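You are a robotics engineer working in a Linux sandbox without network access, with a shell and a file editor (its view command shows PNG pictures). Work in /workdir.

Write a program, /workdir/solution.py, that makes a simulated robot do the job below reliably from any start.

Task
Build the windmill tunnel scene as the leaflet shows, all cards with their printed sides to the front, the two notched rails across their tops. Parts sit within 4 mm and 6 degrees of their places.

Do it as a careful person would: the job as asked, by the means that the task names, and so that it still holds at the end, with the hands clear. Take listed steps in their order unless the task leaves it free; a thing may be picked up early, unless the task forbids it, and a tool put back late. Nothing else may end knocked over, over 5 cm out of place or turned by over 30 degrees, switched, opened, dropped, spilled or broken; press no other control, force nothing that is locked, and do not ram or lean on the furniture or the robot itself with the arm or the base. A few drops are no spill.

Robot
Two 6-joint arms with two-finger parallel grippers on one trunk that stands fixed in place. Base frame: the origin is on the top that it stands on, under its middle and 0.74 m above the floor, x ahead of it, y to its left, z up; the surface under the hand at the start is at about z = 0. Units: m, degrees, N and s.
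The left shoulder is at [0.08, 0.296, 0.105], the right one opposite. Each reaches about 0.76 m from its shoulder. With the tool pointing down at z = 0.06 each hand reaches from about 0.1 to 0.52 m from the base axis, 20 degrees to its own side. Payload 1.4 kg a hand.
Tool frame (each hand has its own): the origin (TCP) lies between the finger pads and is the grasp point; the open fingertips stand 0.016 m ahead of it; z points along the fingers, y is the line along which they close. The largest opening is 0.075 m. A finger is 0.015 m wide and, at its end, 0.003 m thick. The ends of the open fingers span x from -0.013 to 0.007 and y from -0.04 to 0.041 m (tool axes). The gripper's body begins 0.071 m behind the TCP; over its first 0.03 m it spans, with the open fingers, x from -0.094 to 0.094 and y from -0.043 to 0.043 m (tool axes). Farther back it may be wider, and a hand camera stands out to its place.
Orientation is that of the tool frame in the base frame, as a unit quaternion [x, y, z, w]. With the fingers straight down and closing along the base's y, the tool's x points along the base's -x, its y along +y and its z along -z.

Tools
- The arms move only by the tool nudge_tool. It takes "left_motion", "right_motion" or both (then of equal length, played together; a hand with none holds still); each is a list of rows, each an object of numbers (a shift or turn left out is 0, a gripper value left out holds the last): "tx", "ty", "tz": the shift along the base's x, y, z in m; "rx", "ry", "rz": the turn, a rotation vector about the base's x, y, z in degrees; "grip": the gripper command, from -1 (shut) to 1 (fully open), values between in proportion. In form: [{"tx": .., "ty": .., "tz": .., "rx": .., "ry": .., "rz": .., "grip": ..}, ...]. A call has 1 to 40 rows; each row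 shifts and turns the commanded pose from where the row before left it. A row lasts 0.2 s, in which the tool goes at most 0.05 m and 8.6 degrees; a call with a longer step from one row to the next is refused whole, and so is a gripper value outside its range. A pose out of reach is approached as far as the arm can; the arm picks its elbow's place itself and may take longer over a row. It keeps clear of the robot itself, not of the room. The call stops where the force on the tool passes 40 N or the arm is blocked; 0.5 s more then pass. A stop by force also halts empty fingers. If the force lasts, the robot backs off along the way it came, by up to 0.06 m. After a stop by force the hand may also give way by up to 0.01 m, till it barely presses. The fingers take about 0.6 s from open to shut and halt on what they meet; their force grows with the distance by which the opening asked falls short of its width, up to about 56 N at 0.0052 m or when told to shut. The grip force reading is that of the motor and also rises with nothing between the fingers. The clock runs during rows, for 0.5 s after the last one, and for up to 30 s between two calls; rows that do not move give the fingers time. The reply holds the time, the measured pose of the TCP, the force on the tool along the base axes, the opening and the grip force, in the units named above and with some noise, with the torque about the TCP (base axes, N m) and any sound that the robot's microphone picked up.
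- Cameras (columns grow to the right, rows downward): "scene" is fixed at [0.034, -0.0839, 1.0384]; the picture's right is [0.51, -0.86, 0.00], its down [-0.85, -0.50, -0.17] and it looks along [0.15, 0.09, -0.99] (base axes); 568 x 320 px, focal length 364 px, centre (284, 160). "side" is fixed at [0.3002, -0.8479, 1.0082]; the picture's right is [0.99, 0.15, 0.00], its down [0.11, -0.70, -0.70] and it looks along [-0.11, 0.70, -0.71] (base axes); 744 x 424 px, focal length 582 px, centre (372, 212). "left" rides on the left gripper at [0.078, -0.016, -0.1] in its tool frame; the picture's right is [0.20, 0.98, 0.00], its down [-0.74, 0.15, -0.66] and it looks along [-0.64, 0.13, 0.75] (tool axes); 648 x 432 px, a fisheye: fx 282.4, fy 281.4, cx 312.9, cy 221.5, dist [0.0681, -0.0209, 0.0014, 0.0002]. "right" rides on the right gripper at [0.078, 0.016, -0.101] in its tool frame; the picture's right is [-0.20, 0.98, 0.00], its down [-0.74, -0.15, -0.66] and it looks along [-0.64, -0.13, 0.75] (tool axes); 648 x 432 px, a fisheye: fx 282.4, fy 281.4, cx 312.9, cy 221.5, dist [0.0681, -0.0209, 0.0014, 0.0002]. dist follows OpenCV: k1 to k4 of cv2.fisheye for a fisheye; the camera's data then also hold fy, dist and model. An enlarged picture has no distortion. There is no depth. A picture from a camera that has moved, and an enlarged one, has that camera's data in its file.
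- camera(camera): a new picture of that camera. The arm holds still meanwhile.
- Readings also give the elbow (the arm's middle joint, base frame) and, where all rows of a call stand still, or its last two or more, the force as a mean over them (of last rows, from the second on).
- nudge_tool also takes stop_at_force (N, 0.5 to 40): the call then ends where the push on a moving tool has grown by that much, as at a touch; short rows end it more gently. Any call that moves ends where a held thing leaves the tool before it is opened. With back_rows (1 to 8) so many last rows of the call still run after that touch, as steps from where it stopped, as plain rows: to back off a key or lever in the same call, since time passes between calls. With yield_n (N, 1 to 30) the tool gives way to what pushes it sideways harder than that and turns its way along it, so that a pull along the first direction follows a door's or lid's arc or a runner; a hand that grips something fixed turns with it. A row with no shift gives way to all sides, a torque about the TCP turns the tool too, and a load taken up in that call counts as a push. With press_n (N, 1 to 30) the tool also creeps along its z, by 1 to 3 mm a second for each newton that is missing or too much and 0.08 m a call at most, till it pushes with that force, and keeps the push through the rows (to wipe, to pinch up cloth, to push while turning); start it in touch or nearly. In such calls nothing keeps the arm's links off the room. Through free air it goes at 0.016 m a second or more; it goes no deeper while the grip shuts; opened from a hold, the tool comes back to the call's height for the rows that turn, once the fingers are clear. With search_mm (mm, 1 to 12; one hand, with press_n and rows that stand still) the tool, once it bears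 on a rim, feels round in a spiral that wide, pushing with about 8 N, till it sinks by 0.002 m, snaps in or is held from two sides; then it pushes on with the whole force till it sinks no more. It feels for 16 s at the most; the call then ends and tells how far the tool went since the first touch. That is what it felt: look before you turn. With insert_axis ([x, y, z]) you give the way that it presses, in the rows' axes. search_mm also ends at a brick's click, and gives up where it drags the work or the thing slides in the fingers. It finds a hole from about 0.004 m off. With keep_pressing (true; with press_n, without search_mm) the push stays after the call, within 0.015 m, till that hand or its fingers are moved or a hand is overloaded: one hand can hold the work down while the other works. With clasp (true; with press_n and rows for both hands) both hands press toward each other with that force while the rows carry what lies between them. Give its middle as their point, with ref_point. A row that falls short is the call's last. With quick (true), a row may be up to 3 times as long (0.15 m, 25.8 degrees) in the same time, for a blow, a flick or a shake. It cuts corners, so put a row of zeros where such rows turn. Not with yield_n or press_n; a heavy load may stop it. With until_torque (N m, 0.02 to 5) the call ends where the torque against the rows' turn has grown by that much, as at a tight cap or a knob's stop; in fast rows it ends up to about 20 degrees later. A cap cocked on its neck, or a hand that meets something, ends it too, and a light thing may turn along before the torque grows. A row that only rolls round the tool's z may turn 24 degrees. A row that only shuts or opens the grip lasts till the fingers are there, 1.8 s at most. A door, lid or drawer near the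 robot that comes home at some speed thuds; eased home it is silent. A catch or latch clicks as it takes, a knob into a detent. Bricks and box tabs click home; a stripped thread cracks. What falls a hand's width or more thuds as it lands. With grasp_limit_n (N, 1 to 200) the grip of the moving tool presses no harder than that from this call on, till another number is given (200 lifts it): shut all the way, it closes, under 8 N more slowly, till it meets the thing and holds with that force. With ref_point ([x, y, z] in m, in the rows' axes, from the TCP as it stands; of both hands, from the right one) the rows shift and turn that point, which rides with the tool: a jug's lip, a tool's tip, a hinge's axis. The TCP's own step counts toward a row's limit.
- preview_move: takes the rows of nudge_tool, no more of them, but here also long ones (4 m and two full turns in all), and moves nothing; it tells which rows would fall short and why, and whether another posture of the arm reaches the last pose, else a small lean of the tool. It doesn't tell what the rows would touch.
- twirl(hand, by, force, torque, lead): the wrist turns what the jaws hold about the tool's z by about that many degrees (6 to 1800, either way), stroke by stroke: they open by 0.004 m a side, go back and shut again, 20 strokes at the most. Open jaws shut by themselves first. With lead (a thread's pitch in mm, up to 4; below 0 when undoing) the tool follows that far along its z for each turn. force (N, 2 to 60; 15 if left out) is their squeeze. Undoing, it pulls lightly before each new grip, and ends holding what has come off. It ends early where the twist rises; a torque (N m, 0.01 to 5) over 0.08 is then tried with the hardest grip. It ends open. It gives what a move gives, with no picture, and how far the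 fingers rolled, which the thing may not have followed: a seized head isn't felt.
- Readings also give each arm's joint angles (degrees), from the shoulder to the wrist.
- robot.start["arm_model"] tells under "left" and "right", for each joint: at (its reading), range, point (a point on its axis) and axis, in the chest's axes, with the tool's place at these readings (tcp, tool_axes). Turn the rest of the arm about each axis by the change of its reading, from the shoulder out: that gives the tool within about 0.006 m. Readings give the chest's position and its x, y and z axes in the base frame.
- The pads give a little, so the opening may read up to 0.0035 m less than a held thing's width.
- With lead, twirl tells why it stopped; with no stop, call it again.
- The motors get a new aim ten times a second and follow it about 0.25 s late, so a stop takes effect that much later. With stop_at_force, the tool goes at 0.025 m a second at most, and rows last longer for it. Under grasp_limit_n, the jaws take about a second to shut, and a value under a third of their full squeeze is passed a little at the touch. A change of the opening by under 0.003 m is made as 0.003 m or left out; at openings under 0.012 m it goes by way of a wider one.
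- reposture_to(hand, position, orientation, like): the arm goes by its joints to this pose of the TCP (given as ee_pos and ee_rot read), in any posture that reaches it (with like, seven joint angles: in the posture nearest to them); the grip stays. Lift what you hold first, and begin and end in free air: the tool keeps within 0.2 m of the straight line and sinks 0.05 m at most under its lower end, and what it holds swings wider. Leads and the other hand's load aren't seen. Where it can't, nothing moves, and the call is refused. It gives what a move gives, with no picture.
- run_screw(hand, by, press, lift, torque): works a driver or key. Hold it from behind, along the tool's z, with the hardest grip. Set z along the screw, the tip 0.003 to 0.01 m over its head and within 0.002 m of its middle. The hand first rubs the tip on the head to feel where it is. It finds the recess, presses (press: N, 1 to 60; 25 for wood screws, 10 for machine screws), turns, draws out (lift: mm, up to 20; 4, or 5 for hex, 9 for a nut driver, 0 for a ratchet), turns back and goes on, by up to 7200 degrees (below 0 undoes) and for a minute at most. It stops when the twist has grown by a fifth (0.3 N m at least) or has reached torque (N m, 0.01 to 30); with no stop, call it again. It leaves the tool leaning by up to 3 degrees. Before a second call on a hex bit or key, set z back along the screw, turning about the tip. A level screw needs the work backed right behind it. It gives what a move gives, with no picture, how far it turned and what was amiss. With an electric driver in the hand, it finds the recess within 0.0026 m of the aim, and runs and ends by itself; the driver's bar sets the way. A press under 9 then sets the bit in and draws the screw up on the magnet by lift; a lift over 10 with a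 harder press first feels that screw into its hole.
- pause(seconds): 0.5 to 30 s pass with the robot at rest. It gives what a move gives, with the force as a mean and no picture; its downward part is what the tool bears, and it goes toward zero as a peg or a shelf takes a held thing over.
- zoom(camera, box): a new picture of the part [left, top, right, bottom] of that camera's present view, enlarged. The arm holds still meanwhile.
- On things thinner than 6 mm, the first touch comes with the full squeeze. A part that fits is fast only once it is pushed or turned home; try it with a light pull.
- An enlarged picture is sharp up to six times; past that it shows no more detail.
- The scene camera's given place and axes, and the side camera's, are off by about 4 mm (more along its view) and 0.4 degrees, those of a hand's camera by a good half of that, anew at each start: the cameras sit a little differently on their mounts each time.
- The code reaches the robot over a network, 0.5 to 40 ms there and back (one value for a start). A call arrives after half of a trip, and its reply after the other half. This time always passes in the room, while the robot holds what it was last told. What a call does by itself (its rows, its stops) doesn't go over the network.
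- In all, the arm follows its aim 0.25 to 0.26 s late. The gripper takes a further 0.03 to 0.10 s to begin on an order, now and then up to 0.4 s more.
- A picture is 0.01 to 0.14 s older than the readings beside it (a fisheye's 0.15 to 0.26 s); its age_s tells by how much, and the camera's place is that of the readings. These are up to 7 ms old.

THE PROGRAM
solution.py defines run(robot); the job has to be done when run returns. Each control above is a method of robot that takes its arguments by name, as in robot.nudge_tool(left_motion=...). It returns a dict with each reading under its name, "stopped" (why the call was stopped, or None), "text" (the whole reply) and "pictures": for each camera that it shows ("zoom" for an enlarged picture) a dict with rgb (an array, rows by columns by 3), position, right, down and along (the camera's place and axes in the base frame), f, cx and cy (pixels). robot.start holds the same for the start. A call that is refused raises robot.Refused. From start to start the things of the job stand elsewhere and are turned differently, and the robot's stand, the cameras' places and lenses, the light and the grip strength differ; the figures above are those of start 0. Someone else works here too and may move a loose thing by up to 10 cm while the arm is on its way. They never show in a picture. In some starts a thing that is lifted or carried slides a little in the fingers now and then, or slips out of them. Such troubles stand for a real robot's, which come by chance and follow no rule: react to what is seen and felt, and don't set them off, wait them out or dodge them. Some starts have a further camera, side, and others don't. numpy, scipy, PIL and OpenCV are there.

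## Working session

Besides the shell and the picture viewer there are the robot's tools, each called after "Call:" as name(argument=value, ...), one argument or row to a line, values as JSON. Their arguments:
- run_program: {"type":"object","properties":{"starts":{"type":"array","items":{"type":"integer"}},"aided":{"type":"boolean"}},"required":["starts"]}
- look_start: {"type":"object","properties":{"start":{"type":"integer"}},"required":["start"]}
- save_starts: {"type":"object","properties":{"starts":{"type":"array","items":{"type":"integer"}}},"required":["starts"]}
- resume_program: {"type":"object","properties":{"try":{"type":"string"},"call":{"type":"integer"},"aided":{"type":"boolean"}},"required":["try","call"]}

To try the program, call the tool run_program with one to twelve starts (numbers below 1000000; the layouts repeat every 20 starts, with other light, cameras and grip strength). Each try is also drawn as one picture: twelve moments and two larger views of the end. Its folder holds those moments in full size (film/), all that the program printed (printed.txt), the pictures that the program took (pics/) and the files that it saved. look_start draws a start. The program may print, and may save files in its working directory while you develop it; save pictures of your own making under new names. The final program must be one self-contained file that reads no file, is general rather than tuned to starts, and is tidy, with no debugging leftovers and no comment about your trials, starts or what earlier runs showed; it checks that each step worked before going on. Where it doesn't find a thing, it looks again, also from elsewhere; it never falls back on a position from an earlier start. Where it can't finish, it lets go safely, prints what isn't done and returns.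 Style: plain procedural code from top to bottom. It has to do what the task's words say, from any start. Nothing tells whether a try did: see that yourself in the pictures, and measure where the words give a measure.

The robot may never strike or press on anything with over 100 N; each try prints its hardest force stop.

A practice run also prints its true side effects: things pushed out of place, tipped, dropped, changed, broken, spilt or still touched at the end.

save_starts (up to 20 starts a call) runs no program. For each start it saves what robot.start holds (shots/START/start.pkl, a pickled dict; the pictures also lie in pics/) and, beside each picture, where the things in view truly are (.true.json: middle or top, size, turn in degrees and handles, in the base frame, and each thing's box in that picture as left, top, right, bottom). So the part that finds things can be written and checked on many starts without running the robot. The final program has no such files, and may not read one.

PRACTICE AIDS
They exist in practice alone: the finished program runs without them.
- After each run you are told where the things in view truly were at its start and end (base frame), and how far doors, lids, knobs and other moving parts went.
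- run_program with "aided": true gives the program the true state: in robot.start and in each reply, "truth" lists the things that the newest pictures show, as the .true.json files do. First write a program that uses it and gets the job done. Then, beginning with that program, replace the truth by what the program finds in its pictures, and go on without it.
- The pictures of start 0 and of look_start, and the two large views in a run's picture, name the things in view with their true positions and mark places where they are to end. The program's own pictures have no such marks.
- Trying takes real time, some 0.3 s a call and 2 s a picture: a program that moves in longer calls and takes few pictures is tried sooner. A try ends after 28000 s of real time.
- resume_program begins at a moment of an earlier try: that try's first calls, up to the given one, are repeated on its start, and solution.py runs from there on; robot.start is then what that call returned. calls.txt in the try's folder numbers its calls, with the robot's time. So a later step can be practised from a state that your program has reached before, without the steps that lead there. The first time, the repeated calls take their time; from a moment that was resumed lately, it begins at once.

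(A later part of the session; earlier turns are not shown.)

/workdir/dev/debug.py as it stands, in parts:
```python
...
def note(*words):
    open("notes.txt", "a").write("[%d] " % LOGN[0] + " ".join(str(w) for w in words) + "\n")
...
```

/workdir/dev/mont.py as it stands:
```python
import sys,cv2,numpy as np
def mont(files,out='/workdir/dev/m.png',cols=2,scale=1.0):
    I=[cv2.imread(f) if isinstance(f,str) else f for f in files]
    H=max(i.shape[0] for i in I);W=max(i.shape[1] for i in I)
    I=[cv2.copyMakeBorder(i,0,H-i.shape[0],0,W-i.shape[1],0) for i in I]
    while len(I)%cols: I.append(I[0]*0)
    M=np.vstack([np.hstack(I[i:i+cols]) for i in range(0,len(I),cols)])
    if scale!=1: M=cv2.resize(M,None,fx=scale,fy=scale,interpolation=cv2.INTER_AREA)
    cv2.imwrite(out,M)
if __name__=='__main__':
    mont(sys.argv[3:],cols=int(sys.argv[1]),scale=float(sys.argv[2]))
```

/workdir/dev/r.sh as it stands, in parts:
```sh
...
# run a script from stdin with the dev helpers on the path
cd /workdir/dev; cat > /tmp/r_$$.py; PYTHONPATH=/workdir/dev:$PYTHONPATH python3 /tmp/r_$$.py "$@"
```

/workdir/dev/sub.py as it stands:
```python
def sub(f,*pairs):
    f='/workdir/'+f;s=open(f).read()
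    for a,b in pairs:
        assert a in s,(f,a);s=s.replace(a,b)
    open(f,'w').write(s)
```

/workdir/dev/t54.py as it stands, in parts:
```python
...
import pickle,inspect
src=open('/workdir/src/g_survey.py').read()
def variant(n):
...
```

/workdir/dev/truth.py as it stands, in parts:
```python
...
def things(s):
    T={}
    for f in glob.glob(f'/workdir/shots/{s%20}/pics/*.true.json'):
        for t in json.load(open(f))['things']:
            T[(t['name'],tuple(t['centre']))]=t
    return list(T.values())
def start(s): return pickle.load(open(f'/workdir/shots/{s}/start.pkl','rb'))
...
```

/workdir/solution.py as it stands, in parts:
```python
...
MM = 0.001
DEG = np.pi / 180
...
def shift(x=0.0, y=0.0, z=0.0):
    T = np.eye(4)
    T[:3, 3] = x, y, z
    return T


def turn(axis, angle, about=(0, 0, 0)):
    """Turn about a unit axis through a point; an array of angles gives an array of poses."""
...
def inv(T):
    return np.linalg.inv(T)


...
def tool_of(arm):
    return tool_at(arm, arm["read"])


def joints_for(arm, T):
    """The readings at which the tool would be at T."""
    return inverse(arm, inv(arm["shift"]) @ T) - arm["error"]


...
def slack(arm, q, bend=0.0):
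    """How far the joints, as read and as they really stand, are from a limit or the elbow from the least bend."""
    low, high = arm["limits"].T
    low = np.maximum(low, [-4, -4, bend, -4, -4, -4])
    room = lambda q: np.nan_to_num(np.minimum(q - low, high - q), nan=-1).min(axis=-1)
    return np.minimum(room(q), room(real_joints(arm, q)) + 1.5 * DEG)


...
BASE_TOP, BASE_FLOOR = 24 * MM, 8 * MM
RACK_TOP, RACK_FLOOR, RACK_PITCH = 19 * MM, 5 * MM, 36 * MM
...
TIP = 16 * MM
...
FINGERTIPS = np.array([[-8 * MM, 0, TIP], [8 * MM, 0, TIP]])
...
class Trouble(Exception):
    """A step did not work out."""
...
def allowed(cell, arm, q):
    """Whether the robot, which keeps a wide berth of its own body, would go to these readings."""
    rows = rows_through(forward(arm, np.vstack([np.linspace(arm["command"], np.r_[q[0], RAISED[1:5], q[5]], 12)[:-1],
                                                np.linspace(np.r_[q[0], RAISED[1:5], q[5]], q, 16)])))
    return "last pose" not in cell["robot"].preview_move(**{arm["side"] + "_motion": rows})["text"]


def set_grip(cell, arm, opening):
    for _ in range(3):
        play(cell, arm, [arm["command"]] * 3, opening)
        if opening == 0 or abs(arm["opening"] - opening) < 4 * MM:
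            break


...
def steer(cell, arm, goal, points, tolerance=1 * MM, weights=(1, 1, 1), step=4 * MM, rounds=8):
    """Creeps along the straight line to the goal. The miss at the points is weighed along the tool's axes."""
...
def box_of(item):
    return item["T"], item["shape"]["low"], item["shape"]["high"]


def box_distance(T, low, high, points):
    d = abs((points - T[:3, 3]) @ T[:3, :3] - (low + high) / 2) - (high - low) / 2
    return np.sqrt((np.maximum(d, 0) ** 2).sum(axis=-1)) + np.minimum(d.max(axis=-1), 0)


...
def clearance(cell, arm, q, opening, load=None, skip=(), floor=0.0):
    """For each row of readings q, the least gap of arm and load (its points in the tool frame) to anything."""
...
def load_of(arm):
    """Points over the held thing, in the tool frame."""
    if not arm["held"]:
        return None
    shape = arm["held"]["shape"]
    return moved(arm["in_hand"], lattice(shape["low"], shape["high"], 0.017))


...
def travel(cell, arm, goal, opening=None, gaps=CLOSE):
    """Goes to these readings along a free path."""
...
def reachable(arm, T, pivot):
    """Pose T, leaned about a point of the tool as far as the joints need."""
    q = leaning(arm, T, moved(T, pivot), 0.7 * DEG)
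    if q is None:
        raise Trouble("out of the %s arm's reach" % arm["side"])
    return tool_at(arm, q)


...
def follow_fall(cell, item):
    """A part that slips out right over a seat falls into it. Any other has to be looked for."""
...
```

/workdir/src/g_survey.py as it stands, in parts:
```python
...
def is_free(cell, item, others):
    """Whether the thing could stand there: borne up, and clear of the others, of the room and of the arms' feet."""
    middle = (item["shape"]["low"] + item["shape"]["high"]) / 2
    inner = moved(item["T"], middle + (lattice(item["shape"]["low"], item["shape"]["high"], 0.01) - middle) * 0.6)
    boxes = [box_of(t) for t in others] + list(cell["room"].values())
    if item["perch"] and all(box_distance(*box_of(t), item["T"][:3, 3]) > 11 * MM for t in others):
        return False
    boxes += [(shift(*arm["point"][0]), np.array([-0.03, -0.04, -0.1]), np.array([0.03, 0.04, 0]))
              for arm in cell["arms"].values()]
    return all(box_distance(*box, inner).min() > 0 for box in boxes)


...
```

```bash
cd /workdir; dev/r.sh <<'EOF'
import os; os.chdir('/workdir')
from sub import sub
sub('src/g_survey.py',
('''    if item["perch"] and all(box_distance(*box_of(t), item["T"][:3, 3]) > 11 * MM for t in others):
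        return False
''',''),
('''and of the arms' feet."""
''','''and of the arms' feet."""
    if item["perch"] and all(box_distance(*box_of(t), item["T"][:3, 3]) > 11 * MM for t in others):
        return False
'''))
EOF
cat > dev/inject2.py <<'EOF'

# DEBUG: lets the light and the rails go on purpose, over the base, a rack or the cards
_take = take; DROPPED = set()
def take(cell, arm, item, grasp):
    _take(cell, arm, item, grasp)
    if item["name"] not in ("light", "rail 1", "rail 2") or item["name"] in DROPPED: return
    DROPPED.add(item["name"]); things = cell["things"]
    rng = np.random.default_rng(int(abs(cell["robot"].start["pictures"]["scene"]["position"][0]) * 1e6) + len(DROPPED))
    roll = rng.choice([-1, 1]) * 38 * DEG * (rng.random() < 0.7)
    for _ in range(600):
        yaw = turn(Z, rng.uniform(0, 2 * np.pi))
        if item["name"] == "light":
            T = things["base"]["T"] @ shift(rng.uniform(-0.09, 0.04), rng.uniform(-0.05, 0.05), BASE_TOP + rng.uniform(0.02, 0.05)) @ yaw
        elif item["name"] == "rail 1":
            T = things["base"]["T"] @ shift(-0.011 + rng.uniform(-0.02, 0.02), rng.uniform(-0.03, 0.03), 0.136) @ turn(Z, rng.uniform(-0.6, 0.6) + np.pi * rng.integers(2)) @ turn(X, roll * rng.choice([-1, 1]))
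        else:
            T = things["rack %d" % rng.integers(1, 3)]["T"] @ shift(*rng.uniform(-0.03, 0.03, 2), RACK_TOP + 0.014) @ yaw @ turn(X, roll)
        q = joints_for(arm, T @ inv(arm["in_hand"])); up = joints_for(arm, shift(z=0.02) @ T @ inv(arm["in_hand"]))
        if min(slack(arm, q), slack(arm, up)) > 4 * DEG and clearance(cell, arm, q, 0.06, load_of(arm), floor=-0.005)[0] > 0.004 and allowed(cell, arm, q): break
    else: return note("INJECT none")
    note("INJECT", item["name"], T[:3, 3] / MM, T[:3, 2])
    with suppress(Trouble):
        travel(cell, arm, up)
        steer(cell, arm, T @ inv(arm["in_hand"]), FINGERTIPS, 3 * MM, step=8 * MM, rounds=2)
    arm["held"] = None
    set_grip(cell, arm, 0.055 if item["name"] == "light" else 0.04)
    with suppress(Trouble): steer(cell, arm, reachable(arm, tool_of(arm) @ shift(z=-0.025), TIP * Z), FINGERTIPS, 3 * MM, step=8 * MM, rounds=2)
    follow_fall(cell, item)
    raise Trouble("the %s was let go for the test" % item["name"])
EOF
./build.sh dev/inject2.py
```

```text
(no output)
```

Call:
run_program(
  starts=[0,5,9,13],
  aided=true,
)

```text
start 0: the program ran to its end; ended at 1168 s after 822 calls; force stops 0; side effects: none; picture: runs/036_start0/film.png
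truly, at the start (base frame, m): slotted base middle [0.353, 0.106, 0.012], turned -89.0 degrees; cream arch card middle [0.392, 0.311, 0.063], turned -67.0 degrees; pink tulip card middle [0.32, -0.136, 0.063], turned -56.0 degrees; yellow fence card middle [0.325, 0.284, 0.063], turned -67.0 degrees; green tree card middle [0.35, -0.116, 0.063], turned -56.0 degrees; red windmill card middle [0.291, -0.157, 0.063], turned -56.0 degrees; blue sky card middle [0.358, 0.298, 0.063], turned -67.0 degrees; white title card middle [0.26, -0.178, 0.023], turned -56.0 degrees; battery tea light middle [0.077, 0.074, 0.018], turned -74.0 degrees; notched top rail middle [0.161, 0.311, 0.012], turned 22.0 degrees; notched top rail middle [0.222, 0.279, 0.012], turned 1.0 degrees; card rack middle [0.36, 0.298, 0.01], turned -67.0 degrees; spacing stick middle [0.31, -0.29, 0.007], turned 0.0 degrees; spacing stick middle [0.31, -0.345, 0.007], turned 0.0 degrees; letter t block middle [0.39, -0.417, 0.012], turned -90.0 degrees; letter d block middle [0.315, -0.417, 0.012], turned -90.0 degrees
truly, at the end (base frame, m): slotted base middle [0.353, 0.106, 0.012], turned -89.0 degrees; cream arch card middle [0.287, 0.105, 0.066], turned -89.0 degrees; pink tulip card middle [0.309, 0.106, 0.066], turned -89.0 degrees; yellow fence card middle [0.331, 0.105, 0.066], turned -89.0 degrees; green tree card middle [0.353, 0.106, 0.066], turned -89.0 degrees; red windmill card middle [0.375, 0.106, 0.066], turned -89.0 degrees; blue sky card middle [0.397, 0.106, 0.066], turned -89.0 degrees; white title card middle [0.258, 0.104, 0.026], turned -89.0 degrees; battery tea light middle [0.435, 0.107, 0.033], turned -154.0 degrees; notched top rail middle [0.343, 0.061, 0.121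], turned -89.0 degrees; notched top rail middle [0.342, 0.151, 0.121], turned 91.0 degrees; red clamp bar middle [0.188, -0.63, 0.005], turned -90.0 degrees; thumb nut middle [0.177, -0.48, 0.006], turned 90.0 degrees; brad tin middle [0.255, 0.655, 0.008], turned -80.0 degrees; letter e block middle [0.24, -0.485, 0.012], turned -90.0 degrees; letter n block middle [0.24, -0.417, 0.012], turned -90.0 degrees
truly, parts that move: teal mailer right inner wall turns from 90 (shut) to 0 (open) degrees: -0 at the start, -0 to -0 on the way, -0 at the end
Setback: the light was let go for the test
Setback: the rail 1 was let go for the test
Setback: the rail 2 was let go for the test
The scene is built.

start 5: the program ran to its end; ended at 1175 s after 842 calls; force stops 0; side effects: none; picture: runs/036_start5/film.png
truly, at the start (base frame, m): slotted base middle [0.31, 0.044, 0.012], turned -80.0 degrees; cream arch card middle [0.42, 0.244, 0.063], turned -91.0 degrees; pink tulip card middle [0.335, -0.151, 0.063], turned -84.0 degrees; yellow fence card middle [0.344, 0.245, 0.063], turned -91.0 degrees; green tree card middle [0.371, -0.148, 0.063], turned -84.0 degrees; red windmill card middle [0.299, -0.155, 0.063], turned -84.0 degrees; blue sky card middle [0.38, 0.244, 0.063], turned -91.0 degrees; white title card middle [0.262, -0.158, 0.023], turned -84.0 degrees; battery tea light middle [0.102, -0.01, 0.018], turned -165.0 degrees; notched top rail middle [0.185, 0.259, 0.012], turned 7.0 degrees; notched top rail middle [0.236, 0.221, 0.012], turned -5.0 degrees; card rack middle [0.382, 0.244, 0.01], turned -91.0 degrees; spacing stick middle [0.31, -0.34, 0.007], turned 0.0 degrees; spacing stick middle [0.31, -0.395, 0.007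], turned 0.0 degrees; card rack middle [0.316, -0.153, 0.01], turned -84.0 degrees; letter t block middle [0.39, -0.467, 0.012], turned -90.0 degrees
truly, at the end (base frame, m): slotted base middle [0.31, 0.044, 0.012], turned -80.0 degrees; cream arch card middle [0.245, 0.033, 0.066], turned -80.0 degrees; pink tulip card middle [0.267, 0.037, 0.066], turned -80.0 degrees; yellow fence card middle [0.288, 0.04, 0.066], turned -80.0 degrees; green tree card middle [0.31, 0.044, 0.066], turned -80.0 degrees; red windmill card middle [0.332, 0.048, 0.066], turned -80.0 degrees; blue sky card middle [0.353, 0.052, 0.066], turned -80.0 degrees; white title card middle [0.216, 0.028, 0.026], turned -80.0 degrees; battery tea light middle [0.39, 0.058, 0.033], turned 4.0 degrees; notched top rail middle [0.291, 0.086, 0.121], turned 100.0 degrees; notched top rail middle [0.307, -0.002, 0.121], turned 99.0 degrees; thumb nut middle [0.177, -0.53, 0.006], turned 90.0 degrees; letter e block middle [0.24, -0.535, 0.012], turned -90.0 degrees; red clamp bar middle [0.188, -0.68, 0.005], turned -90.0 degrees; letter n block middle [0.24, -0.467, 0.012], turned -90.0 degrees; brad tin middle [0.255, 0.605, 0.008], turned -80.0 degrees
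Setback: the light was let go for the test
Setback: the rail 1 was let go for the test
Setback: the rail 2 was let go for the test
The scene is built.

start 9: the program ran to its end; ended at 2272 s after 1259 calls; force stops 0; side effects: none; picture: runs/036_start9/film.png
truly, at the start (base frame, m): slotted base middle [0.346, 0.104, 0.012], turned -85.0 degrees; cream arch card middle [0.438, 0.314, 0.063], turned -90.0 degrees; pink tulip card middle [0.42, -0.151, 0.063], turned -104.0 degrees; yellow fence card middle [0.366, 0.314, 0.063], turned -90.0 degrees; green tree card middle [0.455, -0.16, 0.063], turned -104.0 degrees; red windmill card middle [0.385, -0.143, 0.063], turned -104.0 degrees; blue sky card middle [0.402, 0.314, 0.063], turned -90.0 degrees; white title card middle [0.349, -0.134, 0.023], turned -104.0 degrees; battery tea light middle [0.275, -0.078, 0.018], turned -104.0 degrees; notched top rail middle [0.18, 0.263, 0.012], turned -26.0 degrees; notched top rail middle [0.263, 0.307, 0.012], turned 2.0 degrees; spacing stick middle [0.36, -0.29, 0.007], turned 0.0 degrees; spacing stick middle [0.36, -0.345, 0.007], turned 0.0 degrees; card rack middle [0.404, 0.314, 0.01], turned -90.0 degrees; letter d block middle [0.365, -0.417, 0.012], turned -90.0 degrees; letter t block middle [0.44, -0.417, 0.012], turned -90.0 degrees
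truly, at the end (base frame, m): slotted base middle [0.346, 0.104, 0.012], turned -85.0 degrees; cream arch card middle [0.28, 0.098, 0.066], turned -86.0 degrees; pink tulip card middle [0.301, 0.1, 0.066], turned -86.0 degrees; yellow fence card middle [0.323, 0.101, 0.066], turned -85.0 degrees; green tree card middle [0.345, 0.104, 0.066], turned -85.0 degrees; red windmill card middle [0.368, 0.105, 0.066], turned -85.0 degrees; blue sky card middle [0.389, 0.109, 0.073], turned -86.0 degrees; white title card middle [0.349, -0.134, 0.023], turned -104.0 degrees; battery tea light middle [0.427, 0.11, 0.033], turned 22.0 degrees; notched top rail middle [0.336, 0.057, 0.125], turned -86.0 degrees; notched top rail middle [0.33, 0.145, 0.128], turned 93.0 degrees; red clamp bar middle [0.238, -0.63, 0.005], turned -90.0 degrees; thumb nut middle [0.227, -0.48, 0.006], turned 90.0 degrees; letter e block middle [0.29, -0.485, 0.012], turned -90.0 degrees; brad tin middle [0.305, 0.655, 0.008], turned -80.0 degrees; letter n block middle [0.29, -0.417, 0.012], turned -90.0 degrees
Setback: the light was let go for the test
Setback: the rail 1 was let go for the test
Setback: the rail 1 can't be found
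Setback: the rail 2 was let go for the test
Setback: the rail 2 isn't where it was
Setback: the rail 2 isn't where it was
Setback: the rail 2 isn't all the way home
Setback: the rail 2 isn't all the way home
Setback: the rail 2 isn't all the way home
Setback: the rail 2 isn't all the way home
Stopped: too many setbacks
Not in place: rail 2, title

start 13: the program ran to its end; ended at 1345 s after 987 calls; force stops 0; side effects: none; picture: runs/036_start13/film.png
truly, at the start (base frame, m): slotted base middle [0.375, 0.1, 0.012], turned -84.0 degrees; cream arch card middle [0.474, 0.314, 0.063], turned -89.0 degrees; pink tulip card middle [0.446, -0.128, 0.063], turned -108.0 degrees; yellow fence card middle [0.402, 0.313, 0.063], turned -89.0 degrees; green tree card middle [0.48, -0.14, 0.063], turned -108.0 degrees; red windmill card middle [0.412, -0.117, 0.063], turned -108.0 degrees; blue sky card middle [0.438, 0.313, 0.063], turned -89.0 degrees; white title card middle [0.376, -0.105, 0.023], turned -108.0 degrees; battery tea light middle [0.146, 0.068, 0.018], turned -102.0 degrees; notched top rail middle [0.187, 0.29, 0.012], turned -36.0 degrees; notched top rail middle [0.295, 0.295, 0.012], turned -5.0 degrees; spacing stick middle [0.36, -0.29, 0.007], turned 0.0 degrees; spacing stick middle [0.36, -0.345, 0.007], turned 0.0 degrees; letter d block middle [0.365, -0.417, 0.012], turned -90.0 degrees; letter t block middle [0.44, -0.417, 0.012], turned -90.0 degrees; card rack middle [0.439, 0.313, 0.01], turned -89.0 degrees
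truly, at the end (base frame, m): slotted base middle [0.375, 0.101, 0.012], turned -84.0 degrees; cream arch card middle [0.309, 0.093, 0.066], turned -84.0 degrees; pink tulip card middle [0.331, 0.095, 0.066], turned -84.0 degrees; yellow fence card middle [0.353, 0.098, 0.066], turned -84.0 degrees; green tree card middle [0.375, 0.101, 0.066], turned -83.0 degrees; red windmill card middle [0.397, 0.103, 0.066], turned -83.0 degrees; blue sky card middle [0.419, 0.105, 0.066], turned -84.0 degrees; white title card middle [0.281, 0.09, 0.026], turned -84.0 degrees; battery tea light middle [0.456, 0.109, 0.033], turned -36.0 degrees; notched top rail middle [0.359, 0.144, 0.121], turned -84.0 degrees; notched top rail middle [0.369, 0.054, 0.121], turned -84.0 degrees; red clamp bar middle [0.238, -0.63, 0.005], turned -90.0 degrees; thumb nut middle [0.227, -0.48, 0.006], turned 90.0 degrees; brad tin middle [0.305, 0.655, 0.008], turned -80.0 degrees; letter e block middle [0.29, -0.485, 0.012], turned -90.0 degrees; fern stamp middle [0.305, 0.74, 0.009], turned -96.0 degrees
Setback: the light was let go for the test
Setback: the rail 1 was let go for the test
Setback: the rail 2 was let go for the test
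The scene is built.
```

```bash
cd /workdir; awk '/== rail 1/{f=1} f' runs/036_start9/notes.txt | grep -E "INJECT|SETBACK|==|locate rail|over -|seen \[|took|found|cut short|strained|align|left |slid|RECHECK|  set |quality.*rail" | grep -v title | cut -c1-230 | head -64; cat dev/t30.py
```

```text
[69] == rail 1 left merit -1.4 0.0 base [-11.  45.] [-0.3  0.  -1. ] [ 0.   0.  17.3]
[70]   quality 0.85 rail 1
[71]   quality 0.83 rail 1
[71]   found rail 1 0.85 [-0.6  0.  -0.6]
[71] took rail 1 opening 11.0
[71] INJECT rail 1 [338.4 131.8 136. ] [-0.2  0.6  0.8]
[71] SETBACK the rail 1 was let go for the test
[72]   locate rail 1 [('rail', 0.019, '0.86/57', [174.0, 247.0]), ('rail', 0.019, '0.84/57', [174.0, 245.0]), ('rail', 0.124, '0.86/50', [338.0, 139.0]), ('rail', 0.124, '0.85/50', [338.0, 139.0]), ('rail', 0.024, '0.80/57', [178.
[73]   quality 0.33 rail 1
[73]   quality 0.49 rail 1
[73]   quality 0.43 rail 1
[74]   quality 0.32 rail 1
[74]   quality 0.42 rail 1
[74]   quality 0.46 rail 1
[75]   quality 0.54 rail 1
[75]   quality 0.55 rail 1
[75]   quality 0.60 rail 1
[76]   quality 0.52 rail 1
[76]   quality 0.34 rail 1
[76]   quality 0.56 rail 1
[77]   quality 0.17 rail 1
[77]   quality 0.29 rail 1
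[77]   quality 0.38 rail 1
[78]   quality 0.43 rail 1
[78]   quality 0.48 rail 1
[78]   quality 0.39 rail 1
[79]   locate rail 1 [('rail', 0.019, '0.68/79', [347.0, 308.0]), ('rail', 0.019, '0.68/79', [347.0, 308.0]), ('rail', 0.024, '0.67/82', [347.0, 308.0]), ('rail', 0.019, '0.70/70', [348.0, 308.0]), ('rail', 0.019, '0.68/70', [348.
[80]   quality 0.45 rail 1
[80]   quality 0.49 rail 1
[80]   quality 0.52 rail 1
[81]   quality 0.44 rail 1
[81]   quality 0.50 rail 1
[81]   quality 0.48 rail 1
[82]   quality 0.42 rail 1
[82]   quality 0.39 rail 1
[82]   quality 0.45 rail 1
[83]   quality 0.43 rail 1
[83]   quality 0.50 rail 1
[83]   quality 0.51 rail 1
[84]   quality 0.39 rail 1
[84]   quality 0.50 rail 1
[84]   quality 0.52 rail 1
[85]   quality 0.44 rail 1
[85]   quality 0.51 rail 1
[85]   quality 0.54 rail 1
[86]   locate rail 1 [('rail', 0.024, '0.63/47', [246.0, 79.0]), ('rail', 0.019, '0.57/61', [245.0, 91.0]), ('rail', 0.024, '0.64/43', [246.0, 82.0]), ('rail', 0.019, '0.50/74', [190.0, 243.0]), ('rail', 0.019, '0.50/77', [177.0, 
[87]   quality 0.46 rail 1
[87]   quality 0.50 rail 1
[87]   quality 0.54 rail 1
[88]   quality 0.48 rail 1
[88]   quality 0.52 rail 1
[88]   quality 0.48 rail 1
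[89]   quality 0.48 rail 1
[89]   quality 0.48 rail 1
[89]   quality 0.46 rail 1
[90]   quality 0.29 rail 1
[90]   quality 0.33 rail 1
[90]   quality 0.29 rail 1
[91]   locate rail 1 [('rail', 0.024, '0.71/71', [405.0, 305.0]), ('rail', 0.024, '0.71/64', [299.0, 174.0]), ('rail', 0.024, '0.68/70', [408.0, 305.0]), ('rail', 0.019, '0.70/64', [295.0, 172.0]), ('rail', 0.024, '0.67/70', [405.
[92]   quality 0.41 rail 1
[92]   quality 0.42 rail 1
[92]   quality 0.43 rail 1
[93]   quality 0.39 rail 1
[93]   quality 0.33 rail 1
from state import *
import sys
run=sys.argv[1];key=sys.argv[2]
prev=None
for i,f in enumerate(sorted(glob.glob('/workdir/runs/%s/log*.pkl'%run))):
    e=pickle.load(open(f,'rb'))
    for t in e['truth'] or []:
        if key in t['name']:
            c=np.r_[np.array(t['centre'])/MM,t['yaw'],t['tilt']]
            if prev is None or abs(c-prev).max()>1.5: print(i+1,e['tag'],e.get('side'),t['name'],c)
            prev=c
```

```bash
cd /workdir; (cd dev; python3 t30.py 036_start9 "blue"; python3 t30.py 036_start9 "notched" | awk '!s[$6 $7 $8]++' | head -12); awk '/== rail 1/{f=1} f' runs/036_start9/notes.txt | grep -E "INJECT|SETBACK|==|took|found|cut short|strained|left |slid|RECHECK|  set |  over " | grep -v title | cut -c1-150 | sed -n 6,42p; python3 dev/mont.py 3 0.6 runs/036_start9/fit075.jpg runs/036_start9/fit076.jpg runs/036_start9/fit073.jpg
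```

```text
1 scene None blue sky card [402. 314.  63. -90.   2.]
31 hand left blue sky card [389. 110.  98. -85.   0.]
33 hand left blue sky card [390. 108.  87. -85.   0.]
34 hand left blue sky card [390. 107.  66. -86.   0.]
128 hand right blue sky card [389. 107.  66. -85.   0.]
133 scene None blue sky card [388. 105.  73. -85.   8.]
158 hand left blue sky card [389. 108.  74. -85.   7.]
179 hand right blue sky card [390. 108.  73. -86.   7.]
189 hand right blue sky card [391. 109.  73. -86.   8.]
190 hand left blue sky card [389. 109.  73. -86.   8.]
1 scene None notched top rail [180. 263.  12. -26.   0.]
1 scene None notched top rail [263. 307.  12.   2.   0.]
72 scene None notched top rail [336. 136. 131. 111.  12.]
78 hand left notched top rail [338. 135. 132. 113.  12.]
124 hand left notched top rail [330. 151. 151.  95.   1.]
126 hand left notched top rail [333. 147. 140.  95.   0.]
127 hand right notched top rail [334. 147. 121.  94.   1.]
128 hand right notched top rail [331. 147. 121.  94.   1.]
129 hand left notched top rail [332. 147. 121.  94.   0.]
133 scene None notched top rail [392. 288.  25. -27.  90.]
133 scene None notched top rail [327. 142. 128.  92.   8.]
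145 hand right notched top rail [324.   6. 321. -47.  79.]
[118] SETBACK the rail 1 can't be found
[121] == rail 1 left merit -2.0 0.0 base [-11.  45.] [ 0.3  0.  -0.9] [ 0.   0.  17.9]
[123]   found rail 1 0.88 [ 0.8  0.3 -0. ]
[123] took rail 1 opening 10.8
[126]   left 0.7
[127]   over [[2.3, -0.5, -0.4], [2.3, -1.1, 0.0]] [ 0.1 -0.2 -0.3]
[128]   over [[-0.3, -0.3, -0.3], [-0.3, -1.2, -0.1]] [ 0.1 -0.1 -0.4]
[129]   set rail 1 match 0.93 [-0.5 -0.5  0.3] [-0.  -0.1 -0.1]
[130]   over [[0.2, -0.2, -0.4], [0.2, -1.0, -0.4]] [ 0.3 -0.  -0.3]
[130] == rail 2 right merit -2.5 0.0 base [-11. -45.] [ 0.5  0.  -0.9] [ 0.  0. 19.]
[132]   found rail 2 0.80 [-0.2 -1.2  0.6]
[132] took rail 2 opening 10.8
[132] INJECT rail 2 [395.3 302.4  32.6] [ 0.  -0.6  0.8]
[132] SETBACK the rail 2 was let go for the test
[135] == rail 2 left merit -2.1 0.0 None [330.   0.] [ 0.5  0.  -0.9] [22.   0.   6.5]
[136] SETBACK the rail 2 isn't where it was
[139] == rail 2 left merit -2.1 0.0 None [330.   0.] [ 0.5  0.  -0.9] [-44.    0.    6.5]
[140] SETBACK the rail 2 isn't where it was
[143] == rail 2 left merit -1.4 0.0 None [330.   0.] [ 0.2  0.  -1. ] [-44.    0.    4.2]
[144]   found rail 2 0.71 [ 0.5  0.8 -1.7]
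[144] took rail 2 opening 23.1
[144]   over -0.6800514211210429 [-0.1  0.  -1. ] [22.   0.  16.1] [-1.   0.   0.1] [ 46.8 -16.7  98.   26.3  89.9   8.6]
[145] took rail 2 opening 11.2
[145] == rail 2 right merit -3.1 -2.6 None [200. -75.] [-0.1  0.  -1. ] [22.9  0.  15.4]
[147]   left -0.3
[148]   set rail 2 match 0.86 [-2.2  0.3  0.4] [-0.4  0.3  0.2]
[148] == rail 2 left merit -1.5 0.0 base [-11. -45.] [ 0.3  0.  -0.9] [ 0.   0.  17.9]
[150]   found rail 2 0.84 [ 1.6 -0.6  1.1]
[150] took rail 2 opening 10.8
[156]   left 3.1
[158]   set rail 2 match 0.71 [-2.  -0.6  0.6] [-0.1  0.1  0.1]
[159]   over [[-1.2, -1.2, -0.6], [-1.6, -3.1, 9.4]] [ 1.3 -4.2 -0.7]
[159] SETBACK the rail 2 isn't all the way home
[161] == rail 2 left merit -1.6 0.0 base [-11. -45.] [ 0.4  0.  -0.9] [ 0.   0.  18.5]
[163]   found rail 2 0.88 [-0.2  0.7  0.5]
[163] took rail 2 opening 10.8
[168]   left 2.0
```

View /workdir/dev/m.png

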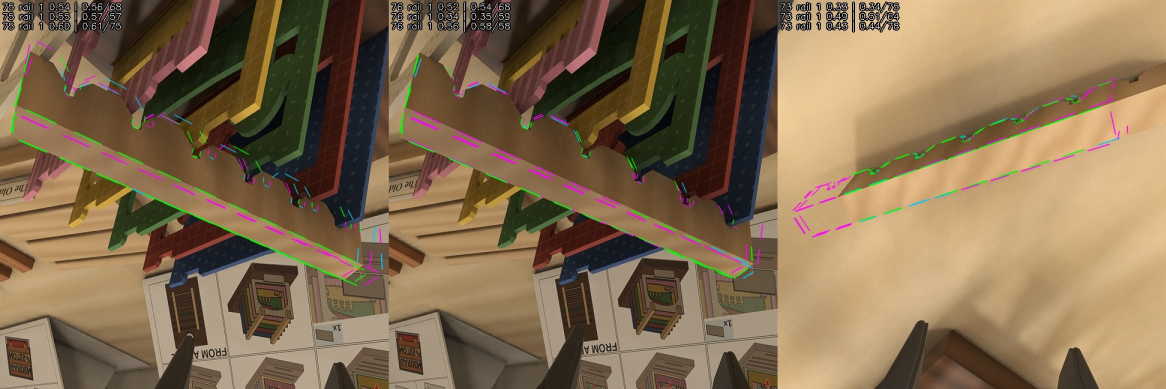

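```bash
cd /workdir && ls && ls src dev | head -150 && cat dev/final.py && cat build.sh && wc -l src/*
```

```text
build.sh
dev
pics
runs
shots
solution.py
src
start0
dev:
a.png
aided.py
b.png
c.png
collect.py
debug.py
draw.py
dry.py
ev.py
feas.py
final.py
fit000.jpg
ident.py
inject.py
inject2.py
kin.py
lay.py
lay.txt
lay20.py
left.png
lib0.py
lib1.py
logs.py
m.png
m1.png
meas.py
mont.py
probe1.py
r.sh
railset.py
right.png
scenes.py
scenes0.png
scenes1.png
solution_025.py
solution_027.py
solution_029.py
solution_035.py
src_024
src_028
src_029
src_035
state.py
sub.py
sum.py
t1.py
t10.py
t11.py
t12.py
t13.py
t14.py
t15.py
t16.py
t17.py
t18.py
t19.py
t2.py
t20.py
t21.py
t22.py
t23.py
t24.py
t25.py
t26.py
t3.py
t30.py
t31.py
t4.py
t40.py
t41.py
t42.py
t43.py
t44.py
t5.py
t50.py
t51.py
t52.py
t53.py
t54.py
t55.py
t56.py
t57.py
t58.py
t6.py
t60.py
t61.py
t7.py
t70.py
t71.py
t72.py
t8.py
t9.py
truth.py
vis.py
x_hand.py
x_prev.py

src:
a_geo.py
b_arm.py
c_shapes.py
d_fit.py
e_move.py
g_look.py
g_survey.py
g_tune.py
h_task.py
i_do.py
j_run.py
"""Builds the debug-free solution.py from src."""
import re, glob, ast, builtins
text = "".join(open(f).read() for f in sorted(glob.glob("/workdir/src/[a-z]_*.py")))
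text = text.replace('return note("align refused")', "return")
text = text.replace('''for free, part in zip(freedoms, z.reshape(-1, 6))],
                pieces=pieces, piece_match=match)''', "for free, part in zip(freedoms, z.reshape(-1, 6))])")
text = "".join(l for l in text.splitlines(True) if not re.match(r"\s*(note|log|log_play|trace|debug_fit|surveyed|TRACE\.append)\(", l))
text = re.sub(r"\n{2,}(# -{20,})", r"\n\n\n\1", text)
open("/workdir/solution.py", "w").write(text)
tree = ast.parse(text)
names = [n for n in ast.walk(tree) if isinstance(n, ast.Name)]
loaded = {n.id for n in names if isinstance(n.ctx, ast.Load)}
defined = {n.id for n in names if not isinstance(n.ctx, ast.Load)} | {n.name for n in ast.walk(tree) if isinstance(n, (ast.FunctionDef, ast.ClassDef))} \
    | {n.arg for n in ast.walk(tree) if isinstance(n, ast.arg)} | {(a.asname or a.name) for n in ast.walk(tree) if isinstance(n, (ast.Import, ast.ImportFrom)) for a in n.names} \
    | {n.name for n in ast.walk(tree) if isinstance(n, ast.ExceptHandler) and n.name}
print("undefined:", loaded - defined - set(dir(builtins)))
print("never used:", defined - loaded)
for f in tree.body:
    if isinstance(f, ast.FunctionDef):
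        ns = [n for n in ast.walk(f) if isinstance(n, ast.Name)]
        un = ({n.id for n in ns if isinstance(n.ctx, ast.Store)} | {a.arg for a in ast.walk(f) if isinstance(a, ast.arg)}) - {n.id for n in ns if isinstance(n.ctx, ast.Load)} - {"_"}
        if un: print("unused in", f.name, un)
keys = {k.arg for n in ast.walk(tree) if isinstance(n, ast.Call) and (getattr(n.func, "id", "") == "dict" or getattr(n.func, "attr", "") == "update") for k in n.keywords if k.arg}
strings = {n.value for n in ast.walk(tree) if isinstance(n, ast.Constant) and isinstance(n.value, str)}
print("keys never read:", keys - strings)
L = text.splitlines()
print(len(L), "lines; longer than 120:", sum(len(l) > 120 for l in L), "longest", max(map(len, L)))
#!/bin/bash
# usage: build.sh [extra files]   (development build with debug helpers)
cd /workdir; cat src/[a-z]_*.py dev/debug.py "$@" > solution.py; python3 -c "import ast;ast.parse(open('solution.py').read())"
    90 src/a_geo.py
    82 src/b_arm.py
   164 src/c_shapes.py
   266 src/d_fit.py
   393 src/e_move.py
   206 src/g_look.py
   250 src/g_survey.py
    75 src/g_tune.py
   171 src/h_task.py
   235 src/i_do.py
    98 src/j_run.py
  2030 total
```

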